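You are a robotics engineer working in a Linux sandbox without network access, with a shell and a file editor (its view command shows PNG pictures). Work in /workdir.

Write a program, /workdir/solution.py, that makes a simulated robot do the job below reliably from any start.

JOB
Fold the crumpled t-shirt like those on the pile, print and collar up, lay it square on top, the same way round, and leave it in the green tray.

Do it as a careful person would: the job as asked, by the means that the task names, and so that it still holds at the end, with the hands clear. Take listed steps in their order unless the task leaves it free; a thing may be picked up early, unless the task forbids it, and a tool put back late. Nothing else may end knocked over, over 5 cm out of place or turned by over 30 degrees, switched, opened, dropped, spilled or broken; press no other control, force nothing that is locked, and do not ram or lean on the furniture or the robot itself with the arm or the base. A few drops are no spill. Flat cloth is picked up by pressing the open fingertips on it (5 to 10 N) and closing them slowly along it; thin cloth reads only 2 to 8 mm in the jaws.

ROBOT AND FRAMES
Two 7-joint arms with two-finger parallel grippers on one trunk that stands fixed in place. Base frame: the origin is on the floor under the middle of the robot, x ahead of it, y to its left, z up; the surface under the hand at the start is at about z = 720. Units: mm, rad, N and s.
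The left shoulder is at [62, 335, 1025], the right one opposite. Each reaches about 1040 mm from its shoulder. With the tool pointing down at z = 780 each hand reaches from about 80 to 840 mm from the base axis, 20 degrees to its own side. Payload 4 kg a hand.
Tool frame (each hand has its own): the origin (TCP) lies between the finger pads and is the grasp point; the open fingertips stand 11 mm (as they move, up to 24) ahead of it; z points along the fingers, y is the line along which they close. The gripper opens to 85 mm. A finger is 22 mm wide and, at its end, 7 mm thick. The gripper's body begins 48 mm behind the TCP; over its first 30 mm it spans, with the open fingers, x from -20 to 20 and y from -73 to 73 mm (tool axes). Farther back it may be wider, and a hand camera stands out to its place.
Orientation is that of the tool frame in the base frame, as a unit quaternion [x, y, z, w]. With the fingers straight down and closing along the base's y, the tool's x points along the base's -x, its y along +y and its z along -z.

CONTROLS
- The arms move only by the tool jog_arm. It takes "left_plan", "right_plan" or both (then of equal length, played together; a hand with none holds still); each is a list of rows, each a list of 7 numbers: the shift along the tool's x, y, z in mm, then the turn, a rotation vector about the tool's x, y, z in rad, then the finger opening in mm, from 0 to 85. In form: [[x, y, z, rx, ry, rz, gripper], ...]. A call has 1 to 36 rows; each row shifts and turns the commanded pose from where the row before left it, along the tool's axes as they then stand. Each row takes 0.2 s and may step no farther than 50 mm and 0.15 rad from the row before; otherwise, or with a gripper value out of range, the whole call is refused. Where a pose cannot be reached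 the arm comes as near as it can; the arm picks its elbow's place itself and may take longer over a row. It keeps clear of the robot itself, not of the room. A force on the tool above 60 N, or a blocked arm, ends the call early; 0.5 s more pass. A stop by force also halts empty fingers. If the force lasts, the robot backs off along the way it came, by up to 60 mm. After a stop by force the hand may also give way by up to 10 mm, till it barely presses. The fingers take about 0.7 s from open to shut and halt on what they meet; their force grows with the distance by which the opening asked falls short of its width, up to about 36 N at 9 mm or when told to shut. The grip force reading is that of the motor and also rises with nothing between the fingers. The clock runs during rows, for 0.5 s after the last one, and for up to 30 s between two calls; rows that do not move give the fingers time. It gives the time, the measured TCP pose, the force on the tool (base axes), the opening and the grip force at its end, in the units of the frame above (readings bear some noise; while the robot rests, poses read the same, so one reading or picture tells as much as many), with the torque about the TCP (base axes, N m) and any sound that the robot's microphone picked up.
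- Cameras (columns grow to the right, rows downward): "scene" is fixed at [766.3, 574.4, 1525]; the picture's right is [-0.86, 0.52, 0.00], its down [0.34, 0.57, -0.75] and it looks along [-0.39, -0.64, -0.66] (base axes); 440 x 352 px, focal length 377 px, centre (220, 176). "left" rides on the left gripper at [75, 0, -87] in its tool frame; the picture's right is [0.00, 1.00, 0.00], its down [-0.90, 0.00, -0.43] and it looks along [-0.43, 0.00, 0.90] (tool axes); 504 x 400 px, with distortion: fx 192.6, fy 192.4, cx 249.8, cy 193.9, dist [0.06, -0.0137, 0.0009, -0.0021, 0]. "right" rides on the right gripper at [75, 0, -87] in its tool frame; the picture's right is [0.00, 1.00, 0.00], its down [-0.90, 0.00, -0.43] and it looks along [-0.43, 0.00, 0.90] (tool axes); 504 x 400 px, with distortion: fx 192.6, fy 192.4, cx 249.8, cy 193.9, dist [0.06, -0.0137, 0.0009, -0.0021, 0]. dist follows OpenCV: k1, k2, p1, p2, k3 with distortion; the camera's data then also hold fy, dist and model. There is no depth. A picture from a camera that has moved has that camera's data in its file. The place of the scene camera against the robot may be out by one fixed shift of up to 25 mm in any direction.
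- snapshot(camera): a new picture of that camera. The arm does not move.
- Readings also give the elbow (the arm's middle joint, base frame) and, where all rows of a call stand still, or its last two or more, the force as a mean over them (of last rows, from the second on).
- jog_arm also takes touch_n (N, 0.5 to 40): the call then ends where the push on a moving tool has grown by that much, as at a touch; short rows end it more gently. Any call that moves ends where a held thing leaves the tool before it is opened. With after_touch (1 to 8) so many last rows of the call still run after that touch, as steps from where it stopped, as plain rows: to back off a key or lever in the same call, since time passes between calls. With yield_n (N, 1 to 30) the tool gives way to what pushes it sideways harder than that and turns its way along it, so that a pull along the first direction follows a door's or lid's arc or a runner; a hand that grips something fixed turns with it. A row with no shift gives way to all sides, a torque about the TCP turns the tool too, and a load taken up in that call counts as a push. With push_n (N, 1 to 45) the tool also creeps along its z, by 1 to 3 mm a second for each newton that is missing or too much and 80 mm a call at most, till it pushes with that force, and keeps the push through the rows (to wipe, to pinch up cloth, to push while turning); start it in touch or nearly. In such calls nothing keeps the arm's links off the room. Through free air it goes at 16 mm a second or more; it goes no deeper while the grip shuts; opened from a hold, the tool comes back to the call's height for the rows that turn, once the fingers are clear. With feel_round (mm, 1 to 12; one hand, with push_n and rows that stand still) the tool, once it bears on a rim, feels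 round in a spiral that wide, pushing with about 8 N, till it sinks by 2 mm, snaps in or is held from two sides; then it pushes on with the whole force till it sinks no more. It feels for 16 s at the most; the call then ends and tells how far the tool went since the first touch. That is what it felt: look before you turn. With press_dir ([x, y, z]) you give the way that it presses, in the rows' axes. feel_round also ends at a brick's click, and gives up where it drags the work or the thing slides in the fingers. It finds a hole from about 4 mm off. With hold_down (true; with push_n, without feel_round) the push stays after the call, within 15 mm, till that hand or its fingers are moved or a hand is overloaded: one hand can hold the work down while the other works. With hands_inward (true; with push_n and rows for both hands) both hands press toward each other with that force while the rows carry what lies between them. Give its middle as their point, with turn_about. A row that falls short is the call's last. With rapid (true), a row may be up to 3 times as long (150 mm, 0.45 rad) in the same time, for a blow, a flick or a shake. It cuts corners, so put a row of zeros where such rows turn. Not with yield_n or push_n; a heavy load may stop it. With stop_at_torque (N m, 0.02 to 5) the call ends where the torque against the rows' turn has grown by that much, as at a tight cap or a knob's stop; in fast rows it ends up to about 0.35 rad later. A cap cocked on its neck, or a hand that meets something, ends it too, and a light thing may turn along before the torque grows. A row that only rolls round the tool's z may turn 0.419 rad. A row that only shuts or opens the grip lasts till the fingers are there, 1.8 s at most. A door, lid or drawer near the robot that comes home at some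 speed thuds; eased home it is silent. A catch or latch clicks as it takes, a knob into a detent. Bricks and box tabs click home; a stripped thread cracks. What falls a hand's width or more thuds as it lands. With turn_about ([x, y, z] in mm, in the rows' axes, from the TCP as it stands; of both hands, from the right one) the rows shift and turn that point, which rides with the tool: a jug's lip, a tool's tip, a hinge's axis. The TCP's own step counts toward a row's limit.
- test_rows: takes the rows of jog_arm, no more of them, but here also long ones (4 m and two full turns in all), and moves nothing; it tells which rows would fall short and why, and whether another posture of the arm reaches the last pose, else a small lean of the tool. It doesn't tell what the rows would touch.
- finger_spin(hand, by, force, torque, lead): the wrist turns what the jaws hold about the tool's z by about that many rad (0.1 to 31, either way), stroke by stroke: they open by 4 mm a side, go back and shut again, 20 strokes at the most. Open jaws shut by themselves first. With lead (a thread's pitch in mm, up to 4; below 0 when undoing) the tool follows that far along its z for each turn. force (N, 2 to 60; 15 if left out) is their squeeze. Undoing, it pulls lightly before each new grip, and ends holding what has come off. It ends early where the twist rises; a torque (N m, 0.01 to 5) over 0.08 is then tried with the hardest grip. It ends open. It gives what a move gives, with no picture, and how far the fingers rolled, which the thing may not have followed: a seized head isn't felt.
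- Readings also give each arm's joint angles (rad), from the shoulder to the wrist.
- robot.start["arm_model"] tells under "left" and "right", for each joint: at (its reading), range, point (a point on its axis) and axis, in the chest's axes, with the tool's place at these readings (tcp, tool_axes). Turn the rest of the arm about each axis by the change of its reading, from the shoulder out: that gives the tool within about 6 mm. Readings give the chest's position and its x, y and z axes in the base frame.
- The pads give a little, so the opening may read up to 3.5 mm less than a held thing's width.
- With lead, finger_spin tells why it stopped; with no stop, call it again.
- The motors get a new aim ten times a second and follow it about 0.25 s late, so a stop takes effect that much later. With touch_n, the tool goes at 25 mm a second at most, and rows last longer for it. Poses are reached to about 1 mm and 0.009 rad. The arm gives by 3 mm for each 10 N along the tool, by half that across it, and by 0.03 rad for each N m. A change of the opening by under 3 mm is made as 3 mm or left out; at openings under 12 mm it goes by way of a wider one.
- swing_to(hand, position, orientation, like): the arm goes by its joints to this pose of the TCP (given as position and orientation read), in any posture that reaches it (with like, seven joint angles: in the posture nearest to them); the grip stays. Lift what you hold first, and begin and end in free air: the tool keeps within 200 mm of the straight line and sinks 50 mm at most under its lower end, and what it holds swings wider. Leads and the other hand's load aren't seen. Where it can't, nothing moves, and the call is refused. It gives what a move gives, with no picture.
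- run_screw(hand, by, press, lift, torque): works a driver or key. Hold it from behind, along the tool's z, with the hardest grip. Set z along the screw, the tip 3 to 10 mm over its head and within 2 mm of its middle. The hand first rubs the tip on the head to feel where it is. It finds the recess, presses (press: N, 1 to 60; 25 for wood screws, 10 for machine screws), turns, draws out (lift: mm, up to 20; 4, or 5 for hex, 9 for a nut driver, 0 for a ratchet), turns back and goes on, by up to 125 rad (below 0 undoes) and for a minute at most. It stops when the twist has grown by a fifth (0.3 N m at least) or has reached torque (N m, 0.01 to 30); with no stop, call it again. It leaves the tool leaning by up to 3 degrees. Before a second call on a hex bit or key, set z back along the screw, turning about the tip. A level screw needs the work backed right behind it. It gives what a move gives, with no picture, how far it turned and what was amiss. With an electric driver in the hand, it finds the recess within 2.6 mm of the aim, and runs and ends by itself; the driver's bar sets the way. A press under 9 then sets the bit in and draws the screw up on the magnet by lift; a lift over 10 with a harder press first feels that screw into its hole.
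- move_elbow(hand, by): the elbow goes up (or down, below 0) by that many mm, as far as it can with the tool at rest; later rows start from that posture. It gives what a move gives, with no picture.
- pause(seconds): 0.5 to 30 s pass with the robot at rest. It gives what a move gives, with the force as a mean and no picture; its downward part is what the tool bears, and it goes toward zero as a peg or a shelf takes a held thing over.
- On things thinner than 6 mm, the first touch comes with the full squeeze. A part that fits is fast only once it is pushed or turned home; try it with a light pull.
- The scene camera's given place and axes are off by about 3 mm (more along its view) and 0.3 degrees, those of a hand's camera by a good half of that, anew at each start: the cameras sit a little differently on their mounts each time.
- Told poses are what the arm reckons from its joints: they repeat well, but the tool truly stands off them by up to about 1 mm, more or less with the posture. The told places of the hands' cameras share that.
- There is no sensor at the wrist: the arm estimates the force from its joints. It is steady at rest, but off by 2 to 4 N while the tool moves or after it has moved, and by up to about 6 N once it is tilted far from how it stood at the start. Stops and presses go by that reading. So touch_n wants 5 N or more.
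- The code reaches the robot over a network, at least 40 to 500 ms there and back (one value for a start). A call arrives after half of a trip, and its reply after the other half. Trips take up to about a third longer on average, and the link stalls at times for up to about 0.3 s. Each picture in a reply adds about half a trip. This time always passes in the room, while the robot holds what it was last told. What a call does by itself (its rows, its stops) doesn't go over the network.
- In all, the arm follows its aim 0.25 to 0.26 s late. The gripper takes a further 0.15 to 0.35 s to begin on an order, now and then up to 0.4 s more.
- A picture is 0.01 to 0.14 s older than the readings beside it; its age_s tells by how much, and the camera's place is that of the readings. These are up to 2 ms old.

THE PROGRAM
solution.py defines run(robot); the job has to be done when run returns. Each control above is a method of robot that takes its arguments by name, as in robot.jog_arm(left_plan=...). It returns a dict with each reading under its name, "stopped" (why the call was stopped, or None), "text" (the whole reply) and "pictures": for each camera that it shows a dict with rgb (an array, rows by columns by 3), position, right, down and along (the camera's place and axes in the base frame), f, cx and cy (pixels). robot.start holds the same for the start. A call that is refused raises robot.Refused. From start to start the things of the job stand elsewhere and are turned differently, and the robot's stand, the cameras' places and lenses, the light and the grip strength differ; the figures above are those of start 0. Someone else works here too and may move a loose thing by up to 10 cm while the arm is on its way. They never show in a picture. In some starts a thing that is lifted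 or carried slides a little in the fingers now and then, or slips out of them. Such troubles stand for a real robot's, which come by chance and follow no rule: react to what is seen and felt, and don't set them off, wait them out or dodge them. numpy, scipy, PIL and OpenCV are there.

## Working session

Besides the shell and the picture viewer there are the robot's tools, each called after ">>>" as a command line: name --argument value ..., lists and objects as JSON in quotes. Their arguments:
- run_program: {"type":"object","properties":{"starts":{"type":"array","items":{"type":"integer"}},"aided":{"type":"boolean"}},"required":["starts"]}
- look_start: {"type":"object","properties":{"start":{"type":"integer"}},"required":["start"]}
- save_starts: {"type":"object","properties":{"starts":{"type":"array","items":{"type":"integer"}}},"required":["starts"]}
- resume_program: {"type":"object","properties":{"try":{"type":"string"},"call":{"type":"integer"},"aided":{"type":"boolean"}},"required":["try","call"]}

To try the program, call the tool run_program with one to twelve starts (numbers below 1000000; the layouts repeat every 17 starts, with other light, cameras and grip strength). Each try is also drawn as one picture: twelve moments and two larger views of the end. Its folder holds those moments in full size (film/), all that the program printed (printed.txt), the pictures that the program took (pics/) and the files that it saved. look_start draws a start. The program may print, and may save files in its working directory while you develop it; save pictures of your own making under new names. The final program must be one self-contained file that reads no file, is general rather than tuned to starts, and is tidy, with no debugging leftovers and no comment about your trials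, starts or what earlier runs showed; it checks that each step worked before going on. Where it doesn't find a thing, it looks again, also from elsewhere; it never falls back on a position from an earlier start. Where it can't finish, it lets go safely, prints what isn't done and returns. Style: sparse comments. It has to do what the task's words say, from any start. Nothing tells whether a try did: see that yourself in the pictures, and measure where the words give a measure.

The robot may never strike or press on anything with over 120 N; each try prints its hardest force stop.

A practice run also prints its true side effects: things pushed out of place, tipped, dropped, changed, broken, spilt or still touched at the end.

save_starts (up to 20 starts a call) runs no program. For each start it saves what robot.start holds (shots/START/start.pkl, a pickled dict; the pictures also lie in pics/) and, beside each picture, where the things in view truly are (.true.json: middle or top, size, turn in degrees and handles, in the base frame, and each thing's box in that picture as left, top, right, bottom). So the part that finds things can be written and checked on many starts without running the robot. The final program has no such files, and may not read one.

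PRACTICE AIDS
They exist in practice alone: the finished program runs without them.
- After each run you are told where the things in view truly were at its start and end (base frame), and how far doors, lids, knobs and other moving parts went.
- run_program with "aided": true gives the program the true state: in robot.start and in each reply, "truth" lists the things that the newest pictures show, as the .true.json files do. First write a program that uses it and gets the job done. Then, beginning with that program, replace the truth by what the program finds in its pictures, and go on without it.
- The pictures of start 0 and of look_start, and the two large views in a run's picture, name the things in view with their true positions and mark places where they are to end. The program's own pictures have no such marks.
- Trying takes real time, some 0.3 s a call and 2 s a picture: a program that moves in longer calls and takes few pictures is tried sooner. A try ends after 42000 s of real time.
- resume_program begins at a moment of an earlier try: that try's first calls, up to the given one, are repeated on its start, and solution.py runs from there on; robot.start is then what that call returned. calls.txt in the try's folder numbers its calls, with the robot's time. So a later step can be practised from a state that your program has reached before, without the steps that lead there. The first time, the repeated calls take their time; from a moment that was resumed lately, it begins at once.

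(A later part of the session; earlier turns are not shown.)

```bash
cd /workdir && cat src/e_job.py src/debug.py
```

```text
# ---------------------------------------------------------------- the job

EMPTY = 1.0         # shut fingers read less than this with nothing in them
PATIENCE = 1100     # s after which nothing more is begun


class Job:
    def __init__(self, robot):
        self.arms = Arms(robot)
        self.bins, self.homes = {}, {}
        self.table = self.stage = self.way = self.pile = None
        self.in_basket, self.used_tips, self.leeway = True, [], 1.0

    def has_time(self):
        return self.arms.state['t'] < PATIENCE

    # ---- looking

    def look(self, centre, apart=170):
        """Views from both hands over a place on the table."""
        ahead = facing(centre)
        self.arms.go((FAST, {hand: pose(centre - 90 * ahead + SIDE[hand] * apart * left_of(ahead), 1120,
                                        angle_of(ahead), 0.2 * ahead, 85) for hand in HANDS}))
        return [View(self.arms.picture(hand)) for hand in HANDS]

    def peer(self, centre, z=940):
        """Two close views from one hand."""
        hand = hand_for(centre)
        ahead, views = outward(hand, centre), []
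        for side in (-50, 50):
            spot = leaned(hand, pose(centre - 25 * ahead + side * left_of(ahead), z, angle_of(ahead), 0.2 * ahead, 85))
            self.arms.go((FAST, {**PARK, hand: altered(spot, -300 * (spot[4:6] - 0.2 * ahead))}))
            views.append(View(self.arms.picture(hand)))
        return views

    def survey(self):
        views = []
        for centre, apart in (((570, 0), 330), ((700, 0), 470), ((450, 0), 470)):
            views += self.look(np.array(centre, float), apart)
            bins = {kind: container(views, kind) for kind in RIM}
            if all(mask is not None for mask in bins.values()):
                self.bins, self.table = bins, table_top(views, bins['basket'] | bins['tray'])
                return
        raise Trouble('the basket and the tray were not both found')

    def see(self, kind):
        """Close views of the basket or the tray, wherever it stands now."""
        for _ in range(3):
            expected = middle_of(self.bins[kind])
            views = self.peer(expected)
            found = container(views, kind)
            if found is None:
                self.survey()
                continue
            self.bins[kind] = found
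            if dist(middle_of(found), expected) < 45:
                return views
        raise Trouble(f'the {kind} is not found')

    def see_pile(self):
        views = self.see('tray')
        try:
            self.pile = pile_in(views, self.bins['tray'])
        except Trouble:
            self.pile = pile_in(self.peer(middle_of(self.bins['tray']), 1000), self.bins['tray'])
        log('pile', self.pile.centre, angle_of(self.pile.way), self.pile.size, self.pile.z, self.pile.local(self.pile.bar))  #D

    def see_cloth(self, centre, z=TABLE + 4):
        """Views and outline of the cloth on the bare table; the outline is None without any."""
        bare = self.table & (depth_in(self.bins['tray'] | self.bins['basket']) < -10)
        for _ in range(2):
            views = self.look(centre)
            mask = cloth_in(views, z, bare)
            if area(mask) < 9000:
                return views, None
            seen_from, centre = centre, np.clip(middle_of(mask), (420, -300), (700, 300))
            if dist(centre, seen_from) < 150:
                break
        return views, mask

    def walls(self):
        return np.minimum(*(np.abs(depth_in(mask)) for mask in self.bins.values()))

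    # ---- pinching and carrying

    def nip(self, opened, shut, feel):
        """Press the open fingers on the cloth and close them along it."""
        arms = self.arms
        firm = next(iter(opened)) if len(opened) == 1 else None
        holding = {hand: altered(p, up=6) for hand, p in arms.at.items() if hand not in opened and p[6] == 0}
        arms.go((50, {**holding, **{hand: altered(p, up=feel or 30) for hand, p in opened.items()}}),
                *([] if feel else [(15, opened)]), firm=firm)
        if feel:
            arms.play([{hand: altered(p, up=-3) for hand, p in opened.items()}], touch_n=6)
        lifts = {hand: max(arms.at[hand][2] - p[2], 0) + np.clip((arms.force(hand)[2] - 6) / 3.3, 0, 15) for hand, p in opened.items()}
        arms.play(between(arms.at, {hand: altered(shut[hand], up=lift) for hand, lift in lifts.items()}, 5, 1), pressing=True, tolerant=True)
        for _ in range(2):
            if any(arms.width(hand) > 9 and arms.squeeze(hand) < 25 for hand in opened):
                arms.wait()
        log('pinched', *[arms.width(hand) for hand in opened], *[arms.squeeze(hand) for hand in opened])  #D

    def pinch(self, carry, feel):
        """Take the cloth at the grips: one hand after the other where both cannot stand upright, deeper after a miss."""
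        arms, grips = self.arms, carry.grips
        ready = {**carry.shut, **{hand: grip.opening(carry.shut[hand]) for hand, grip in grips.items()}}
        arms.approach({hand: altered(p, up=130 * (hand in grips)) for hand, p in ready.items()})
        for hands in [list(grips)] if min(arm_gap(ready), arm_gap(carry.shut)) > 3 else [[hand] for hand in grips]:
            for deeper in (0, 7, 14):
                shut = {hand: altered(carry.shut[hand], deeper * grips[hand].inward, -deeper / 7) for hand in hands}
                if deeper:
                    arms.go((50, {hand: altered(arms.at[hand], up=30, gap=grips[hand].gap + deeper) for hand in hands}))
                self.nip({hand: grips[hand].opening(p, 1.5 * deeper) for hand, p in shut.items()}, shut, feel)
                hands = [hand for hand in hands if arms.width(hand) < EMPTY]
                if not hands:
                    break
            else:
                raise Trouble('a pinch came up empty')

    def take(self, grips, paths, feel=0):
        """Pinch and follow the best of the paths. The last `feel` mm down to the cloth go by touch."""
        carry = Carry(self.arms.at, grips, paths, self.walls())
        self.pinch(carry, feel)
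        self.arms.go(*carry.legs)
        self.arms.picture('scene')  #D
        log('carried', *[self.arms.width(hand) for hand in carry.grips])  #D
        return carry

    def release(self, carry):
        """Open the fingers and draw them off the cloth, the way they were going."""
        at, earlier, end = self.arms.at, carry.legs[-3][1], carry.legs[-1][1]
        if min(self.arms.width(hand) for hand in end) < EMPTY:
            raise Trouble('the shirt slipped from the fingers')
        self.used_tips = [at[hand][:2] for hand in end]
        ways = {hand: unit(end[hand][:2] - earlier[hand][:2]) for hand in end}
        self.arms.go((FAST, {hand: altered(at[hand], gap=22) for hand in ways}),
                     (14, {hand: altered(at[hand], 22 * way, 8, gap=26) for hand, way in ways.items()}),
                     (60, {hand: altered(at[hand], 35 * way, 110, gap=40) for hand, way in ways.items()}))

    def let_go(self):
        """Set down on the stage whatever hangs from the hands, open them and lift them clear."""
        arms = self.arms
        holding = [hand for hand in HANDS if arms.at[hand][6] == 0 and arms.at[hand][2] > TABLE + 120]
        with contextlib.suppress(Trouble):
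            if holding:
                shift = self.stage - np.mean([arms.at[hand][:2] for hand in holding], 0)
                over = {hand: pose(arms.at[hand][:2] + shift, max(arms.at[hand][2], 1000), arms.at[hand][3]) for hand in holding}
                arms.go((CARRY, {**PARK, **over}), (60, {hand: pose(p, TABLE + 60, p[3]) for hand, p in over.items()}))
        with contextlib.suppress(Trouble):
            arms.play([{hand: altered(p, gap=max(p[6], 30)) for hand, p in arms.at.items()}], tolerant=True)
            arms.go((60, {hand: altered(p, up=max(0, 900 - p[2])) for hand, p in arms.at.items()}))
            arms.right_shoulders()

    # ---- making room

    def slide(self, kind, views, centre, way):
        """Take the basket or the tray by its rim and slide it to this place and way round."""
        arms, box = self.arms, Box(self.bins[kind])
        turn = wrap(2 * (angle_of(way) - angle_of(box.way))) / 2
        hand, poses = rim_hold(kind, box, centre, turn, cloth_in(views, RIM[kind] - 15, self.bins[kind]))
        start, end = poses[0], poses[-1]
        arms.approach({**PARK, hand: altered(start, up=150, gap=34)})
        arms.go((60, {hand: altered(start, up=35, gap=34)}))
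        arms.play([{hand: altered(start, gap=34)}], touch_n=12)
        if arms.at[hand][2] > start[2] + 8:
            raise Trouble(f'the fingers met something at the rim of the {kind}')
        arms.go((FAST, {hand: start}))
        if arms.width(hand) < EMPTY:
            raise Trouble(f'the fingers missed the rim of the {kind}')
        self.homes.setdefault(kind, box)
        arms.go(*[(40, {hand: p}) for p in poses[1:] + [end]], firm=hand)
        arms.go((FAST, {hand: altered(end, gap=30)}), (60, {hand: altered(end, up=120, gap=30)}))
        self.bins[kind] = painted(centre + (outline(self.bins[kind]) - box.centre) @ frame_of(heading(turn)))

    def make_room(self):
        """Slide the basket, and the tray if need be, off a stage on which the shirt can lie flat."""
        self.see_pile()
        for _ in range(4):
            views = self.see('basket')
            shifts, self.stage, self.way = arrange(self.table, self.bins, self.pile)
            log('stage', shifts['basket'], self.stage, angle_of(self.way), 'tray', shifts['tray'])  #D
            try:
                for kind, shift in shifts.items():
                    if shift.any():
                        self.move_to(kind, Box(self.bins[kind]).centre + shift, Box(self.bins[kind]).way, views if kind == 'basket' else None)
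                return
            except Trouble as trouble:
                log('TROUBLE', trouble)  #D
                self.let_go()
                self.see('tray')
        raise Trouble('no room could be made on the table')

    def move_to(self, kind, centre, way, views=None):
        self.slide(kind, views or self.see(kind), centre, way)
        self.see(kind)
        box = Box(self.bins[kind])
        log('slid', kind, box.centre - centre, box.way @ left_of(way))  #D
        if box.offset(centre, way) > 20:
            raise Trouble(f'the {kind} did not go where it was slid')

    def put_back(self, kind, home):
        """Slide the basket or the tray to where it stood before, unless it is there."""
        for _ in range(3):
            try:
                views = self.see(kind)
                if Box(self.bins[kind]).offset(home.centre, home.way) > 12:
                    self.move_to(kind, home.centre, home.way, views)
                return
            except Trouble as trouble:
                log('TROUBLE', trouble)  #D
                self.let_go()
        raise Trouble(f'the {kind} is not back in its place')

    # ---- spreading

    def draw_out(self, grip, feel=30):
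        """Lift the shirt by one tip and lay it out as a strip."""
        paths = []
        for travel in (self.way, -self.way):
            turn = wrap(angle_of(travel) - angle_of(-grip.inward))
            for share in (0, 1):
                paths.append((lay_path([grip], self.stage + 205 * travel, travel, share * turn, 430, drag=40, rise=70), 0.3 - 0.3 * share))
        self.used_tips.append(grip.point)
        self.release(self.take([grip], paths, feel))

    def spread(self, grips, keep, travels, hang, slack):
        """Lift the shirt by two grips and lay it flat. `keep` is the way of travel that keeps the same face up."""
        paths = []
        for travel in travels:
            for way in keep:
                for turn in wrap(angle_of(travel) - angle_of(way)) + np.array([0, -2, 2]) * np.pi:
                    if abs(turn) < 3.7:
                        paths.append((lay_path(grips, self.stage + (hang - 10) / 2 * travel, travel, turn, hang, slack=slack), 0))
        self.release(self.take(grips, paths))

    def spread_by(self, shirt, hold):
        grips = shirt.grips(hold)
        collar = -1 if hold == 'hem' else 1
        out = collar * left_of(unit(grips[1].point - grips[0].point))
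        hang = {'hem': 365, 'shoulders': 335, 'sleeves': 275}[hold]
        self.spread(grips, [out if shirt.bar is None else -out], [collar * self.way], hang, 6)

    def spread_ends(self, grips):
        out = left_of(unit(grips[1].point - grips[0].point))
        self.spread(grips, [out, -out], [left_of(self.way), -left_of(self.way)], 290, 15)

    def first_way(self, moves):
        """Make the first of the moves that the hands can make, and give its name."""
        for name, move, *arguments in moves:
            with contextlib.suppress(NoWay):
                log('MOVE', name)  #D
                move(*arguments)
                return name
        raise Trouble('no part of the shirt can be pinched')

    def tip_moves(self, mask, **options):
        """Moves that draw the shirt out by a tip; one that has just been held or missed comes last."""
        tips = sorted(loose_tips(mask, **options), key=lambda tip: sum(dist(tip.point, used) < 90 for used in self.used_tips))
        return [('tip', self.draw_out, tip) for tip in tips]

    def fetch(self):
        """Bring the shirt to the stage from the basket, or else off the pile."""
        heap = cloth_in(self.see('basket'), TABLE + 12, self.bins['basket'])
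        self.in_basket = area(heap) > 5000
        self.first_way(self.tip_moves(heap, z=TABLE + 4) if self.in_basket else self.pile_moves())
        self.in_basket = False

    def pile_moves(self):
        """Moves that take the shirt off the pile where it lies thickest, well inside the pile's edges."""
        views = self.see('tray')
        box = Box(self.bins['tray'])
        spots = spots_round(box.centre, box.way, 90, 70)
        heights = blurred(relief(views, spots), 8)
        log('HEAP', heights.min(), heights.max())  #D
        if heights.max() < self.pile.z + 7:
            raise Trouble('the shirt is not found')
        spot = spots.reshape(-1, 2)[heights.argmax()]
        outward_way = unit(spot - box.centre + box.way)
        return [('pile', self.draw_out, Grip(spot - 16 * outward_way, outward_way, 16, self.pile.z), 70)]

    def find(self):
        """The shirt, if it is on the table."""
        for centre in (self.stage, (520, 300), (520, -300)):
            views, mask = self.see_cloth(np.array(centre, float))
            if mask is not None:
                return Shirt(views, mask)
        return None

    def spreading_moves(self, shirt, made, idle):
        """Moves in the order of their promise, after those made, of which the last `idle` changed nothing."""
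        holds = [hold for hold in HOLDS if shirt.exposure(hold) < (18 if shirt.score > 0.45 else 12) and idle < (1 if hold == made[-1] else 3)]
        holds.sort(key=lambda hold: (hold == 'sleeves', hold == made[-1]))
        moves, ends = [(hold, self.spread_by, shirt, hold) for hold in holds], shirt.ends()
        log('ends', dist(ends[0].point, ends[1].point), 'idle', idle)  #D
        if made[-1] != 'ends' and dist(ends[0].point, ends[1].point) > (300 if made[-2:] == ['tip', 'tip'] else 350):
            moves.insert(len(moves) if shirt.score > 0.5 else 0, ('ends', self.spread_ends, ends))
        return moves + self.tip_moves(shirt.mask)

    def unfold(self):
        """Spread the shirt until it lies flat on its face."""
        made, before, idle = ['tip'], 0, 0
        while self.has_time():
            try:
                shirt = None if self.in_basket else self.find()
                if shirt is None:
                    self.fetch()
                    continue
                log('SHIRT', shirt.score, shirt.centre, angle_of(shirt.way), 'flaw', shirt.flaw(), 'wr', 100 * shirt.wrinkles(), 'area', area(shirt.mask), 'bar', shirt.bar, *[x for h in HOLDS for x in (h, shirt.exposure(h))])  #D
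                if shirt.flat_on_its_face(np.clip(0.75 + 0.04 * len(made), 1, 1.4)):
                    return shirt
                idle, before = (idle + 1) * (abs(area(shirt.mask) - before) < 0.04 * before), area(shirt.mask)
                made.append(self.first_way(self.spreading_moves(shirt, made, idle)))
            except Trouble as trouble:
                log('TROUBLE', trouble)  #D
                self.let_go()
        raise Trouble('the shirt does not come to lie flat')

    # ---- folding

    def demand(self, fault, *measures):
        """Each measure is a deviation and its limit; the limits widen a little from attempt to attempt."""
        log('CHECK', fault, *[np.array([np.abs(deviation).max(), limit]) for deviation, limit in measures])  #D
        forced(fault)  #D
        if any(np.abs(deviation).max() > limit * self.leeway for deviation, limit in measures):
            raise Trouble(fault)

    def see_again(self, centre, z=TABLE + 4):
        views, mask = self.see_cloth(centre, z)
        if mask is None:
            raise Trouble('the shirt is not on the table')
        return views, mask

    def draw_in(self, shirt, side, aims):
        """Pull the held flap on until its crease lies on the lines. Each hand watches the levels of its aim."""
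        arms, inward = self.arms, -side * left_of(shirt.way)
        for _ in range(3):
            creases = {hand: shirt.crease(View(arms.picture(hand), SHUT_FINGER), side, levels) for hand, (_, levels) in aims.items()}
            pulls = {hand: np.clip(1.8 * (crease - aims[hand][0]), -10, 35) for hand, crease in creases.items() if crease is not None}
            log('DRAW', *[f'{hand} {aims[hand][0]:.0f} {creases[hand]} {pulls.get(hand, 0):.0f}' for hand in aims])  #D
            if max(pulls.values(), default=0) < 5:
                return
            arms.go((20, {hand: altered(arms.at[hand], pull / 2 * inward, abs(pull) / 4) for hand, pull in pulls.items()}),
                    (20, {hand: altered(arms.at[hand], pull * inward) for hand, pull in pulls.items()}))

    def fold_side(self, shirt, side, lines):
        """Fold one side in, on a line that lies so far from the middle at the hem and at the sleeve."""
        grips = [shirt.grip_at((HEM[0] + 24, side * HEM[1]), (0, -side), 18, watch=shirt.way),
                 shirt.grip_at((SLEEVE[0], side * SLEEVE[1]), (0, -side), 24)]
        goals = [shirt.place(shirt.local(grip.point) * [1, -1] + (0, side * (2 * line + short)))
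                 for grip, line, short in zip(grips, lines, (12, 22))]
        carry = self.take(grips, [(fold_path(grips, goals, TABLE + 14), 0)])
        self.draw_in(shirt, side, dict(zip(carry.grips, zip(lines, (np.arange(-184, -60, 2), np.arange(40, 150, 2))))))
        self.release(carry)
        span, other = shirt.span(), shirt.sides()[(1 + side) // 2, :4]
        shirt.update(*self.see_again(shirt.centre))
        log('FOLDED', shirt.sides()[0], '|', shirt.sides()[1])  #D
        self.demand('the shirt moved as a side was folded', (shirt.span() - span, 15), (shirt.sides()[(1 + side) // 2, :4] - other, 12))
        self.demand('a side fold is crooked', (shirt.sides()[(1 - side) // 2] - np.linspace(*lines, len(LEVELS)), 18))

    def fold_over(self, shirt):
        """Fold the collar end over to the hem."""
        shirt.centre_between_sides()
        corner = shirt.sides()[:, -1].mean() - 18
        grips = [shirt.grip_at((184, side * corner), (-1, 0), 28, swivel=0.4) for side in (1, -1)]
        goals = [shirt.place(shirt.local(grip.point) * [-1, 1] - (4, 0)) for grip in grips]
        self.release(self.take(grips, [(fold_path(grips, goals, TABLE + 20, arch=0.3), 0)]))

    def see_bundle(self, centre, way):
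        bundle = Bundle(*self.see_again(centre, TABLE + 12), TABLE + 20, way)
        log('BUNDLE', bundle.centre, angle_of(bundle.way), bundle.size, bundle.local(bundle.bar))  #D
        self.demand('the folded shirt is not like those on the pile', (bundle.size - self.pile.size - 5, 18),
                    (bundle.local(bundle.bar)[1], 16), (bundle.overhang(bundle.edge), 13))
        return bundle

    def fold(self, shirt):
        """Fold both sides in and the shirt over. The upper flap loosens at the shoulder when lifted, so it goes in farther."""
        half = self.pile.width / 2 - 1
        self.fold_side(shirt, 1, (half, half))
        self.fold_side(shirt, -1, (half, half - 7))
        self.fold_over(shirt)
        return self.see_bundle(shirt.place((-100, 0)), -shirt.way)

    # ---- stacking

    def bring_tray(self, bundle):
        """Slide the tray to where both hands can lay the folded shirt on the pile."""
        self.see_pile()
        box, grips, options = Box(self.bins['tray']), bundle.grips(), []
        for cost, centre, turn in docks(self.table, self.bins, bundle.mask, angle_of(self.pile.way) - angle_of(bundle.way)):
            with contextlib.suppress(NoWay):
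                rim_hold('tray', box, centre, turn, self.pile.mask)
                paths = stack_paths(grips, bundle, centre, self.pile.way @ frame_of(heading(turn)), self.pile.z)
                options.append((cost + 100 * Carry(self.arms.at, grips, paths, None).cost, centre, turn))
                log('dock', cost, centre, turn, options[-1][0])  #D
        if not options:
            raise Trouble('the tray cannot be brought within reach of both hands')
        _, centre, turn = min(options, key=lambda option: option[0])
        log('DOCK', centre, turn)  #D
        if turn or dist(centre, box.centre) > 15:
            self.move_to('tray', centre, box.way @ frame_of(heading(turn)))
            self.see_pile()

    def check_pile(self):
        """The new shirt must cover the pile, smooth, within its edges and with the print in the same place."""
        views, pile = self.see('tray'), self.pile
        self.arms.picture('scene')  #D
        top = pile_in(views, self.bins['tray'])
        low, high = np.percentile(relief(views, spots_round(pile.centre, pile.way, *pile.size - 48)), (2, 98))
        log('TOP', top.z, low, high, pile.local(top.centre), top.size, pile.local(top.bar), top.way @ left_of(pile.way))  #D
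        if low < pile.z + 5:
            raise Trouble('the shirt does not cover the pile')
        along, across = pile.local(top.bar) - pile.local(pile.bar)
        self.demand('the shirt does not lie neatly on the pile', (high - low, 28), (pile.overhang(top.edge), 22),
                    (along, 26), (across, 16), (wrap(angle_of(top.way) - angle_of(pile.way)), 0.14))

    def stack(self, bundle):
        self.bring_tray(bundle)
        bundle = self.see_bundle(bundle.centre, bundle.way)
        grips = bundle.grips()
        self.peer(bundle.centre, 920)  #D
        self.release(self.take(grips, stack_paths(grips, bundle, self.pile.centre, self.pile.way, self.pile.z)))
        log('STACKED'); ENOUGH.append(1)  #D
        self.check_pile()

    def work(self):
        self.survey()
        self.make_room()
        aside = Box(self.bins['tray'])
        for attempt in itertools.count():
            self.leeway = 1 + 0.1 * min(attempt, 4)
            try:
                if attempt:
                    self.put_back('tray', aside)
                return self.stack(self.fold(self.unfold()))
            except Trouble as trouble:
                log('TROUBLE', trouble)  #D
                if not self.has_time() or ENOUGH:  #D
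                    raise  #D
                if not self.has_time():
                    raise
                self.let_go()


def run(robot):
    debug_start(robot)  #D
    job = Job(robot)
    try:
        job.work()
    except Trouble as trouble:
        print(f'Not done: the shirt is not folded neatly on the pile; {trouble}.')
        job.let_go()
    for kind in ('tray', 'basket'):
        try:
            if kind in job.homes:
                job.put_back(kind, job.homes[kind])
        except Trouble as trouble:
            print(f'Not done: {trouble}.')
    with contextlib.suppress(Trouble):
        job.arms.go((FAST, PARK))


import time as _time, os as _os
_T = {'real': _time.time(), 't': 0}
VARIANT = {}
def debug_start(robot):
    _os.makedirs('/tmp/variants', exist_ok=True)
    for n in range(9999):
        try: _os.mkdir('/tmp/variants/%d' % n); break
        except FileExistsError: pass
    VARIANT.update(fail=FAILS[n % len(FAILS)])
    log('VARIANT', VARIANT)
FAILS = [None]
ENOUGH = []
PATIENCE = 420
def forced(fault):
    if VARIANT.get('fail') and fault.startswith(VARIANT['fail']):
        VARIANT['fail'] = None; raise Trouble('FORCED ' + fault)
def _f(v): return ' '.join(str(int(round(x))) if abs(x) > 9 else '%.2f' % x for x in np.nan_to_num(np.ravel(v), posinf=9999))
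def log(*a):
    with open('log.txt', 'a') as f: print(*[_f(x) if isinstance(x, (np.ndarray, float, np.floating)) else x for x in a], file=f)
def log_move(arms, track, options):
    L = arms.state; now = _time.time()
    log(' . t%.1f dt%.1f r%.0f n%d' % (L['t'], L['t'] - _T['t'], now - _T['real'], len(track)), *[
        '%s[%s e%.0f F%s w%.1f g%.0f el%.0f]' % (h[0], _f(g[:4])+' l%.2f' % math.hypot(*g[4:6]), dist(arms.measured(h, g[3], 0)[:3], g[:3]), ','.join('%.0f' % x for x in arms.force(h)), arms.width(h), arms.squeeze(h), dist(L[h + '_elbow'], skeleton(h, g)[1])) for h, g in track[-1].items()], (L['stopped'] or '')[:90])
    log('  joints', *[' '.join('%.2f' % x for x in L[h + '_joint angles']) + ' |' for h in HANDS])
    _T.update(real=now, t=L['t'])
    for ln in L['text'].split('\n'):
        if ln and not ln.startswith(('t:', 'left_', 'right_', 'chest', 'left joints', 'right joints', 'stopped', 'stops so far')): log('    >', ln[:250])
def log_snap(camera, reply):
    _T['pic'] = _T.get('pic', 0) + 1; log('  pic', _T['pic'], camera)
    for x in reply.get('truth') or []:
        if x['name'].startswith('folded') and x['centre'][2] > 745 and _T.get('pile') != x['centre']: log('  truepile', x['centre'], x['yaw']); _T['pile'] = x['centre']
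        if x['name'] == 'yellow t-shirt':
            line = ' '.join('%s=%s' % (k, _f(v) if not isinstance(v, str) else v) for k, v in x.items() if k not in ('name', 'box'))
            if line != _T.get('line'): log('  truth', line)
            _T['line'] = line
```

```bash
cd /workdir && cat w/t23.py && cat w/t21.py && cat w/sum.sh && python3 w/t23.py w/o1.png 013_start121 013_start125 013_start126 013_start127 013_start128 && python3 w/t23.py w/o2.png 013_start129 013_start131 013_start132 013_start133 013_start134
```

```text
# bundle before the transfer, pile before, pile after (2 views), aligned collar up; true pile rectangle in red
import sys; sys.path.insert(0,'/workdir/w')
from seq import *
from t15 import aligned, box
def pics(run):
    L=open(f'/workdir/runs/{run}/log.txt').read().split('\n')
    fs=[f for f in sorted(glob.glob(f'/workdir/runs/{run}/pics/*.png')) if '/000_' not in f]
    return L,fs
def upto(L,k): return sum(l.startswith('  pic') for l in L[:k])
if __name__=='__main__':
  T=[]
  for run in sys.argv[2:]:
    L,fs=pics(run)
    for k in [i for i,l in enumerate(L) if l.startswith('STACKED')]:
        ip=[i for i,l in enumerate(L[:k]) if l.startswith('pile')][-1]; P=L[ip].split(); ib=[i for i,l in enumerate(L[:k]) if l.startswith('BUNDLE')][-1]; B=L[ib].split()
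        c=np.array(P[1:3],float); a=float(P[3]); n=upto(L,k)
        for f,cc,aa,z in ((fs[upto(L,ib)],np.array(B[1:3],float),float(B[3]),738),(fs[upto(L,ip)-1],c,a,762),(fs[n],c,a,780),(fs[n+1],c,a,780)):
            im=box(aligned(f,cc,aa,z,135,0.7),199,180,(255,0,0),0.7); cv2.putText(im,run+' '+os.path.basename(f),(3,14),0,.45,(255,255,255)); T.append(im)
  tile(T,4,sys.argv[1])
# true corners of the laid shirt in the pile's frame, for every lay
import sys,re,glob,numpy as np
def nums(s): return np.array([float(x) for x in s.split()])
def parse(l):
    d={k:nums(v) for k,v in re.findall(r'(\w+)=([-\d\. ]+)',l)}
    return d
for run in sys.argv[1:]:
    L=open(run+'/log.txt').read().split('\n'); tp=None; tr=None; B=None
    for i,l in enumerate(L):
        if l.startswith('  truepile'):
            v=[float(x) for x in re.findall(r'-?[\d\.]+',l)]; tp=(np.array(v[:2]),np.radians(v[3]+90))
        if l.startswith('  truth'): tr=parse(l)
        if l.startswith('pile '): P=nums(l[5:])
        if l.startswith('BUNDLE'):
            B=nums(l[7:]); u=np.array([np.cos(B[2]),np.sin(B[2])]); F=np.array([u,[-u[1],u[0]]])
            c=(tr['corners'].reshape(4,3)[:,:2]-B[:2])@F.T; bc=c[np.argsort(np.arctan2(c[:,1],c[:,0]))]
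        if l.startswith('TOP'):
            u=np.array([np.cos(tp[1]),np.sin(tp[1])]); F=np.array([u,[-u[1],u[0]]])
            if u@[np.cos(P[2]),np.sin(P[2])]<0: F=-F
            c=tr['corners'].reshape(4,3); q=(c[:,:2]-tp[0])@F.T; o=np.argsort(np.arctan2(q[:,1],q[:,0]))
            oc=(tr['own_corners'].reshape(4,3)[:,:2]-tp[0])@F.T
            f=lambda a:' '.join('(%4.0f,%4.0f)'%tuple(x) for x in a)
            print(run[-7:],'table',f(bc),'| pile',f(q[o]),'z',*('%.0f'%z for z in c[o,2]),'| neck',f([(tr['neck'][:2]-tp[0])@F.T]),'top',tr['top_z'][0],'|',l[16:], '| mypile',f([(P[:2]-tp[0])@F.T]))
for d in "$@"; do echo "=== $d"; grep -E '^(MOVE|SHIRT|BUNDLE|TOP|HEAP|TROUBLE|HALTED|SWING|FOLDED|taken)' $d/log.txt | awk '/^SHIRT/{printf "[%s fl%s wr%s a%d %s] ",$2,$7,$9,$11/1000,($13=="None"?"-":"+");next} /^MOVE/{printf "%s ",$2;next} /^(HALTED|SWING)/{printf "%s ",$1;next} /^taken/{printf "\n t %s %s L %s %s ",$2,$3,$5,$6; next} /^FOLDED/{$1=""; printf "%s",$0; next} {print ""; printf "%s ",$0}' ; echo; done
```

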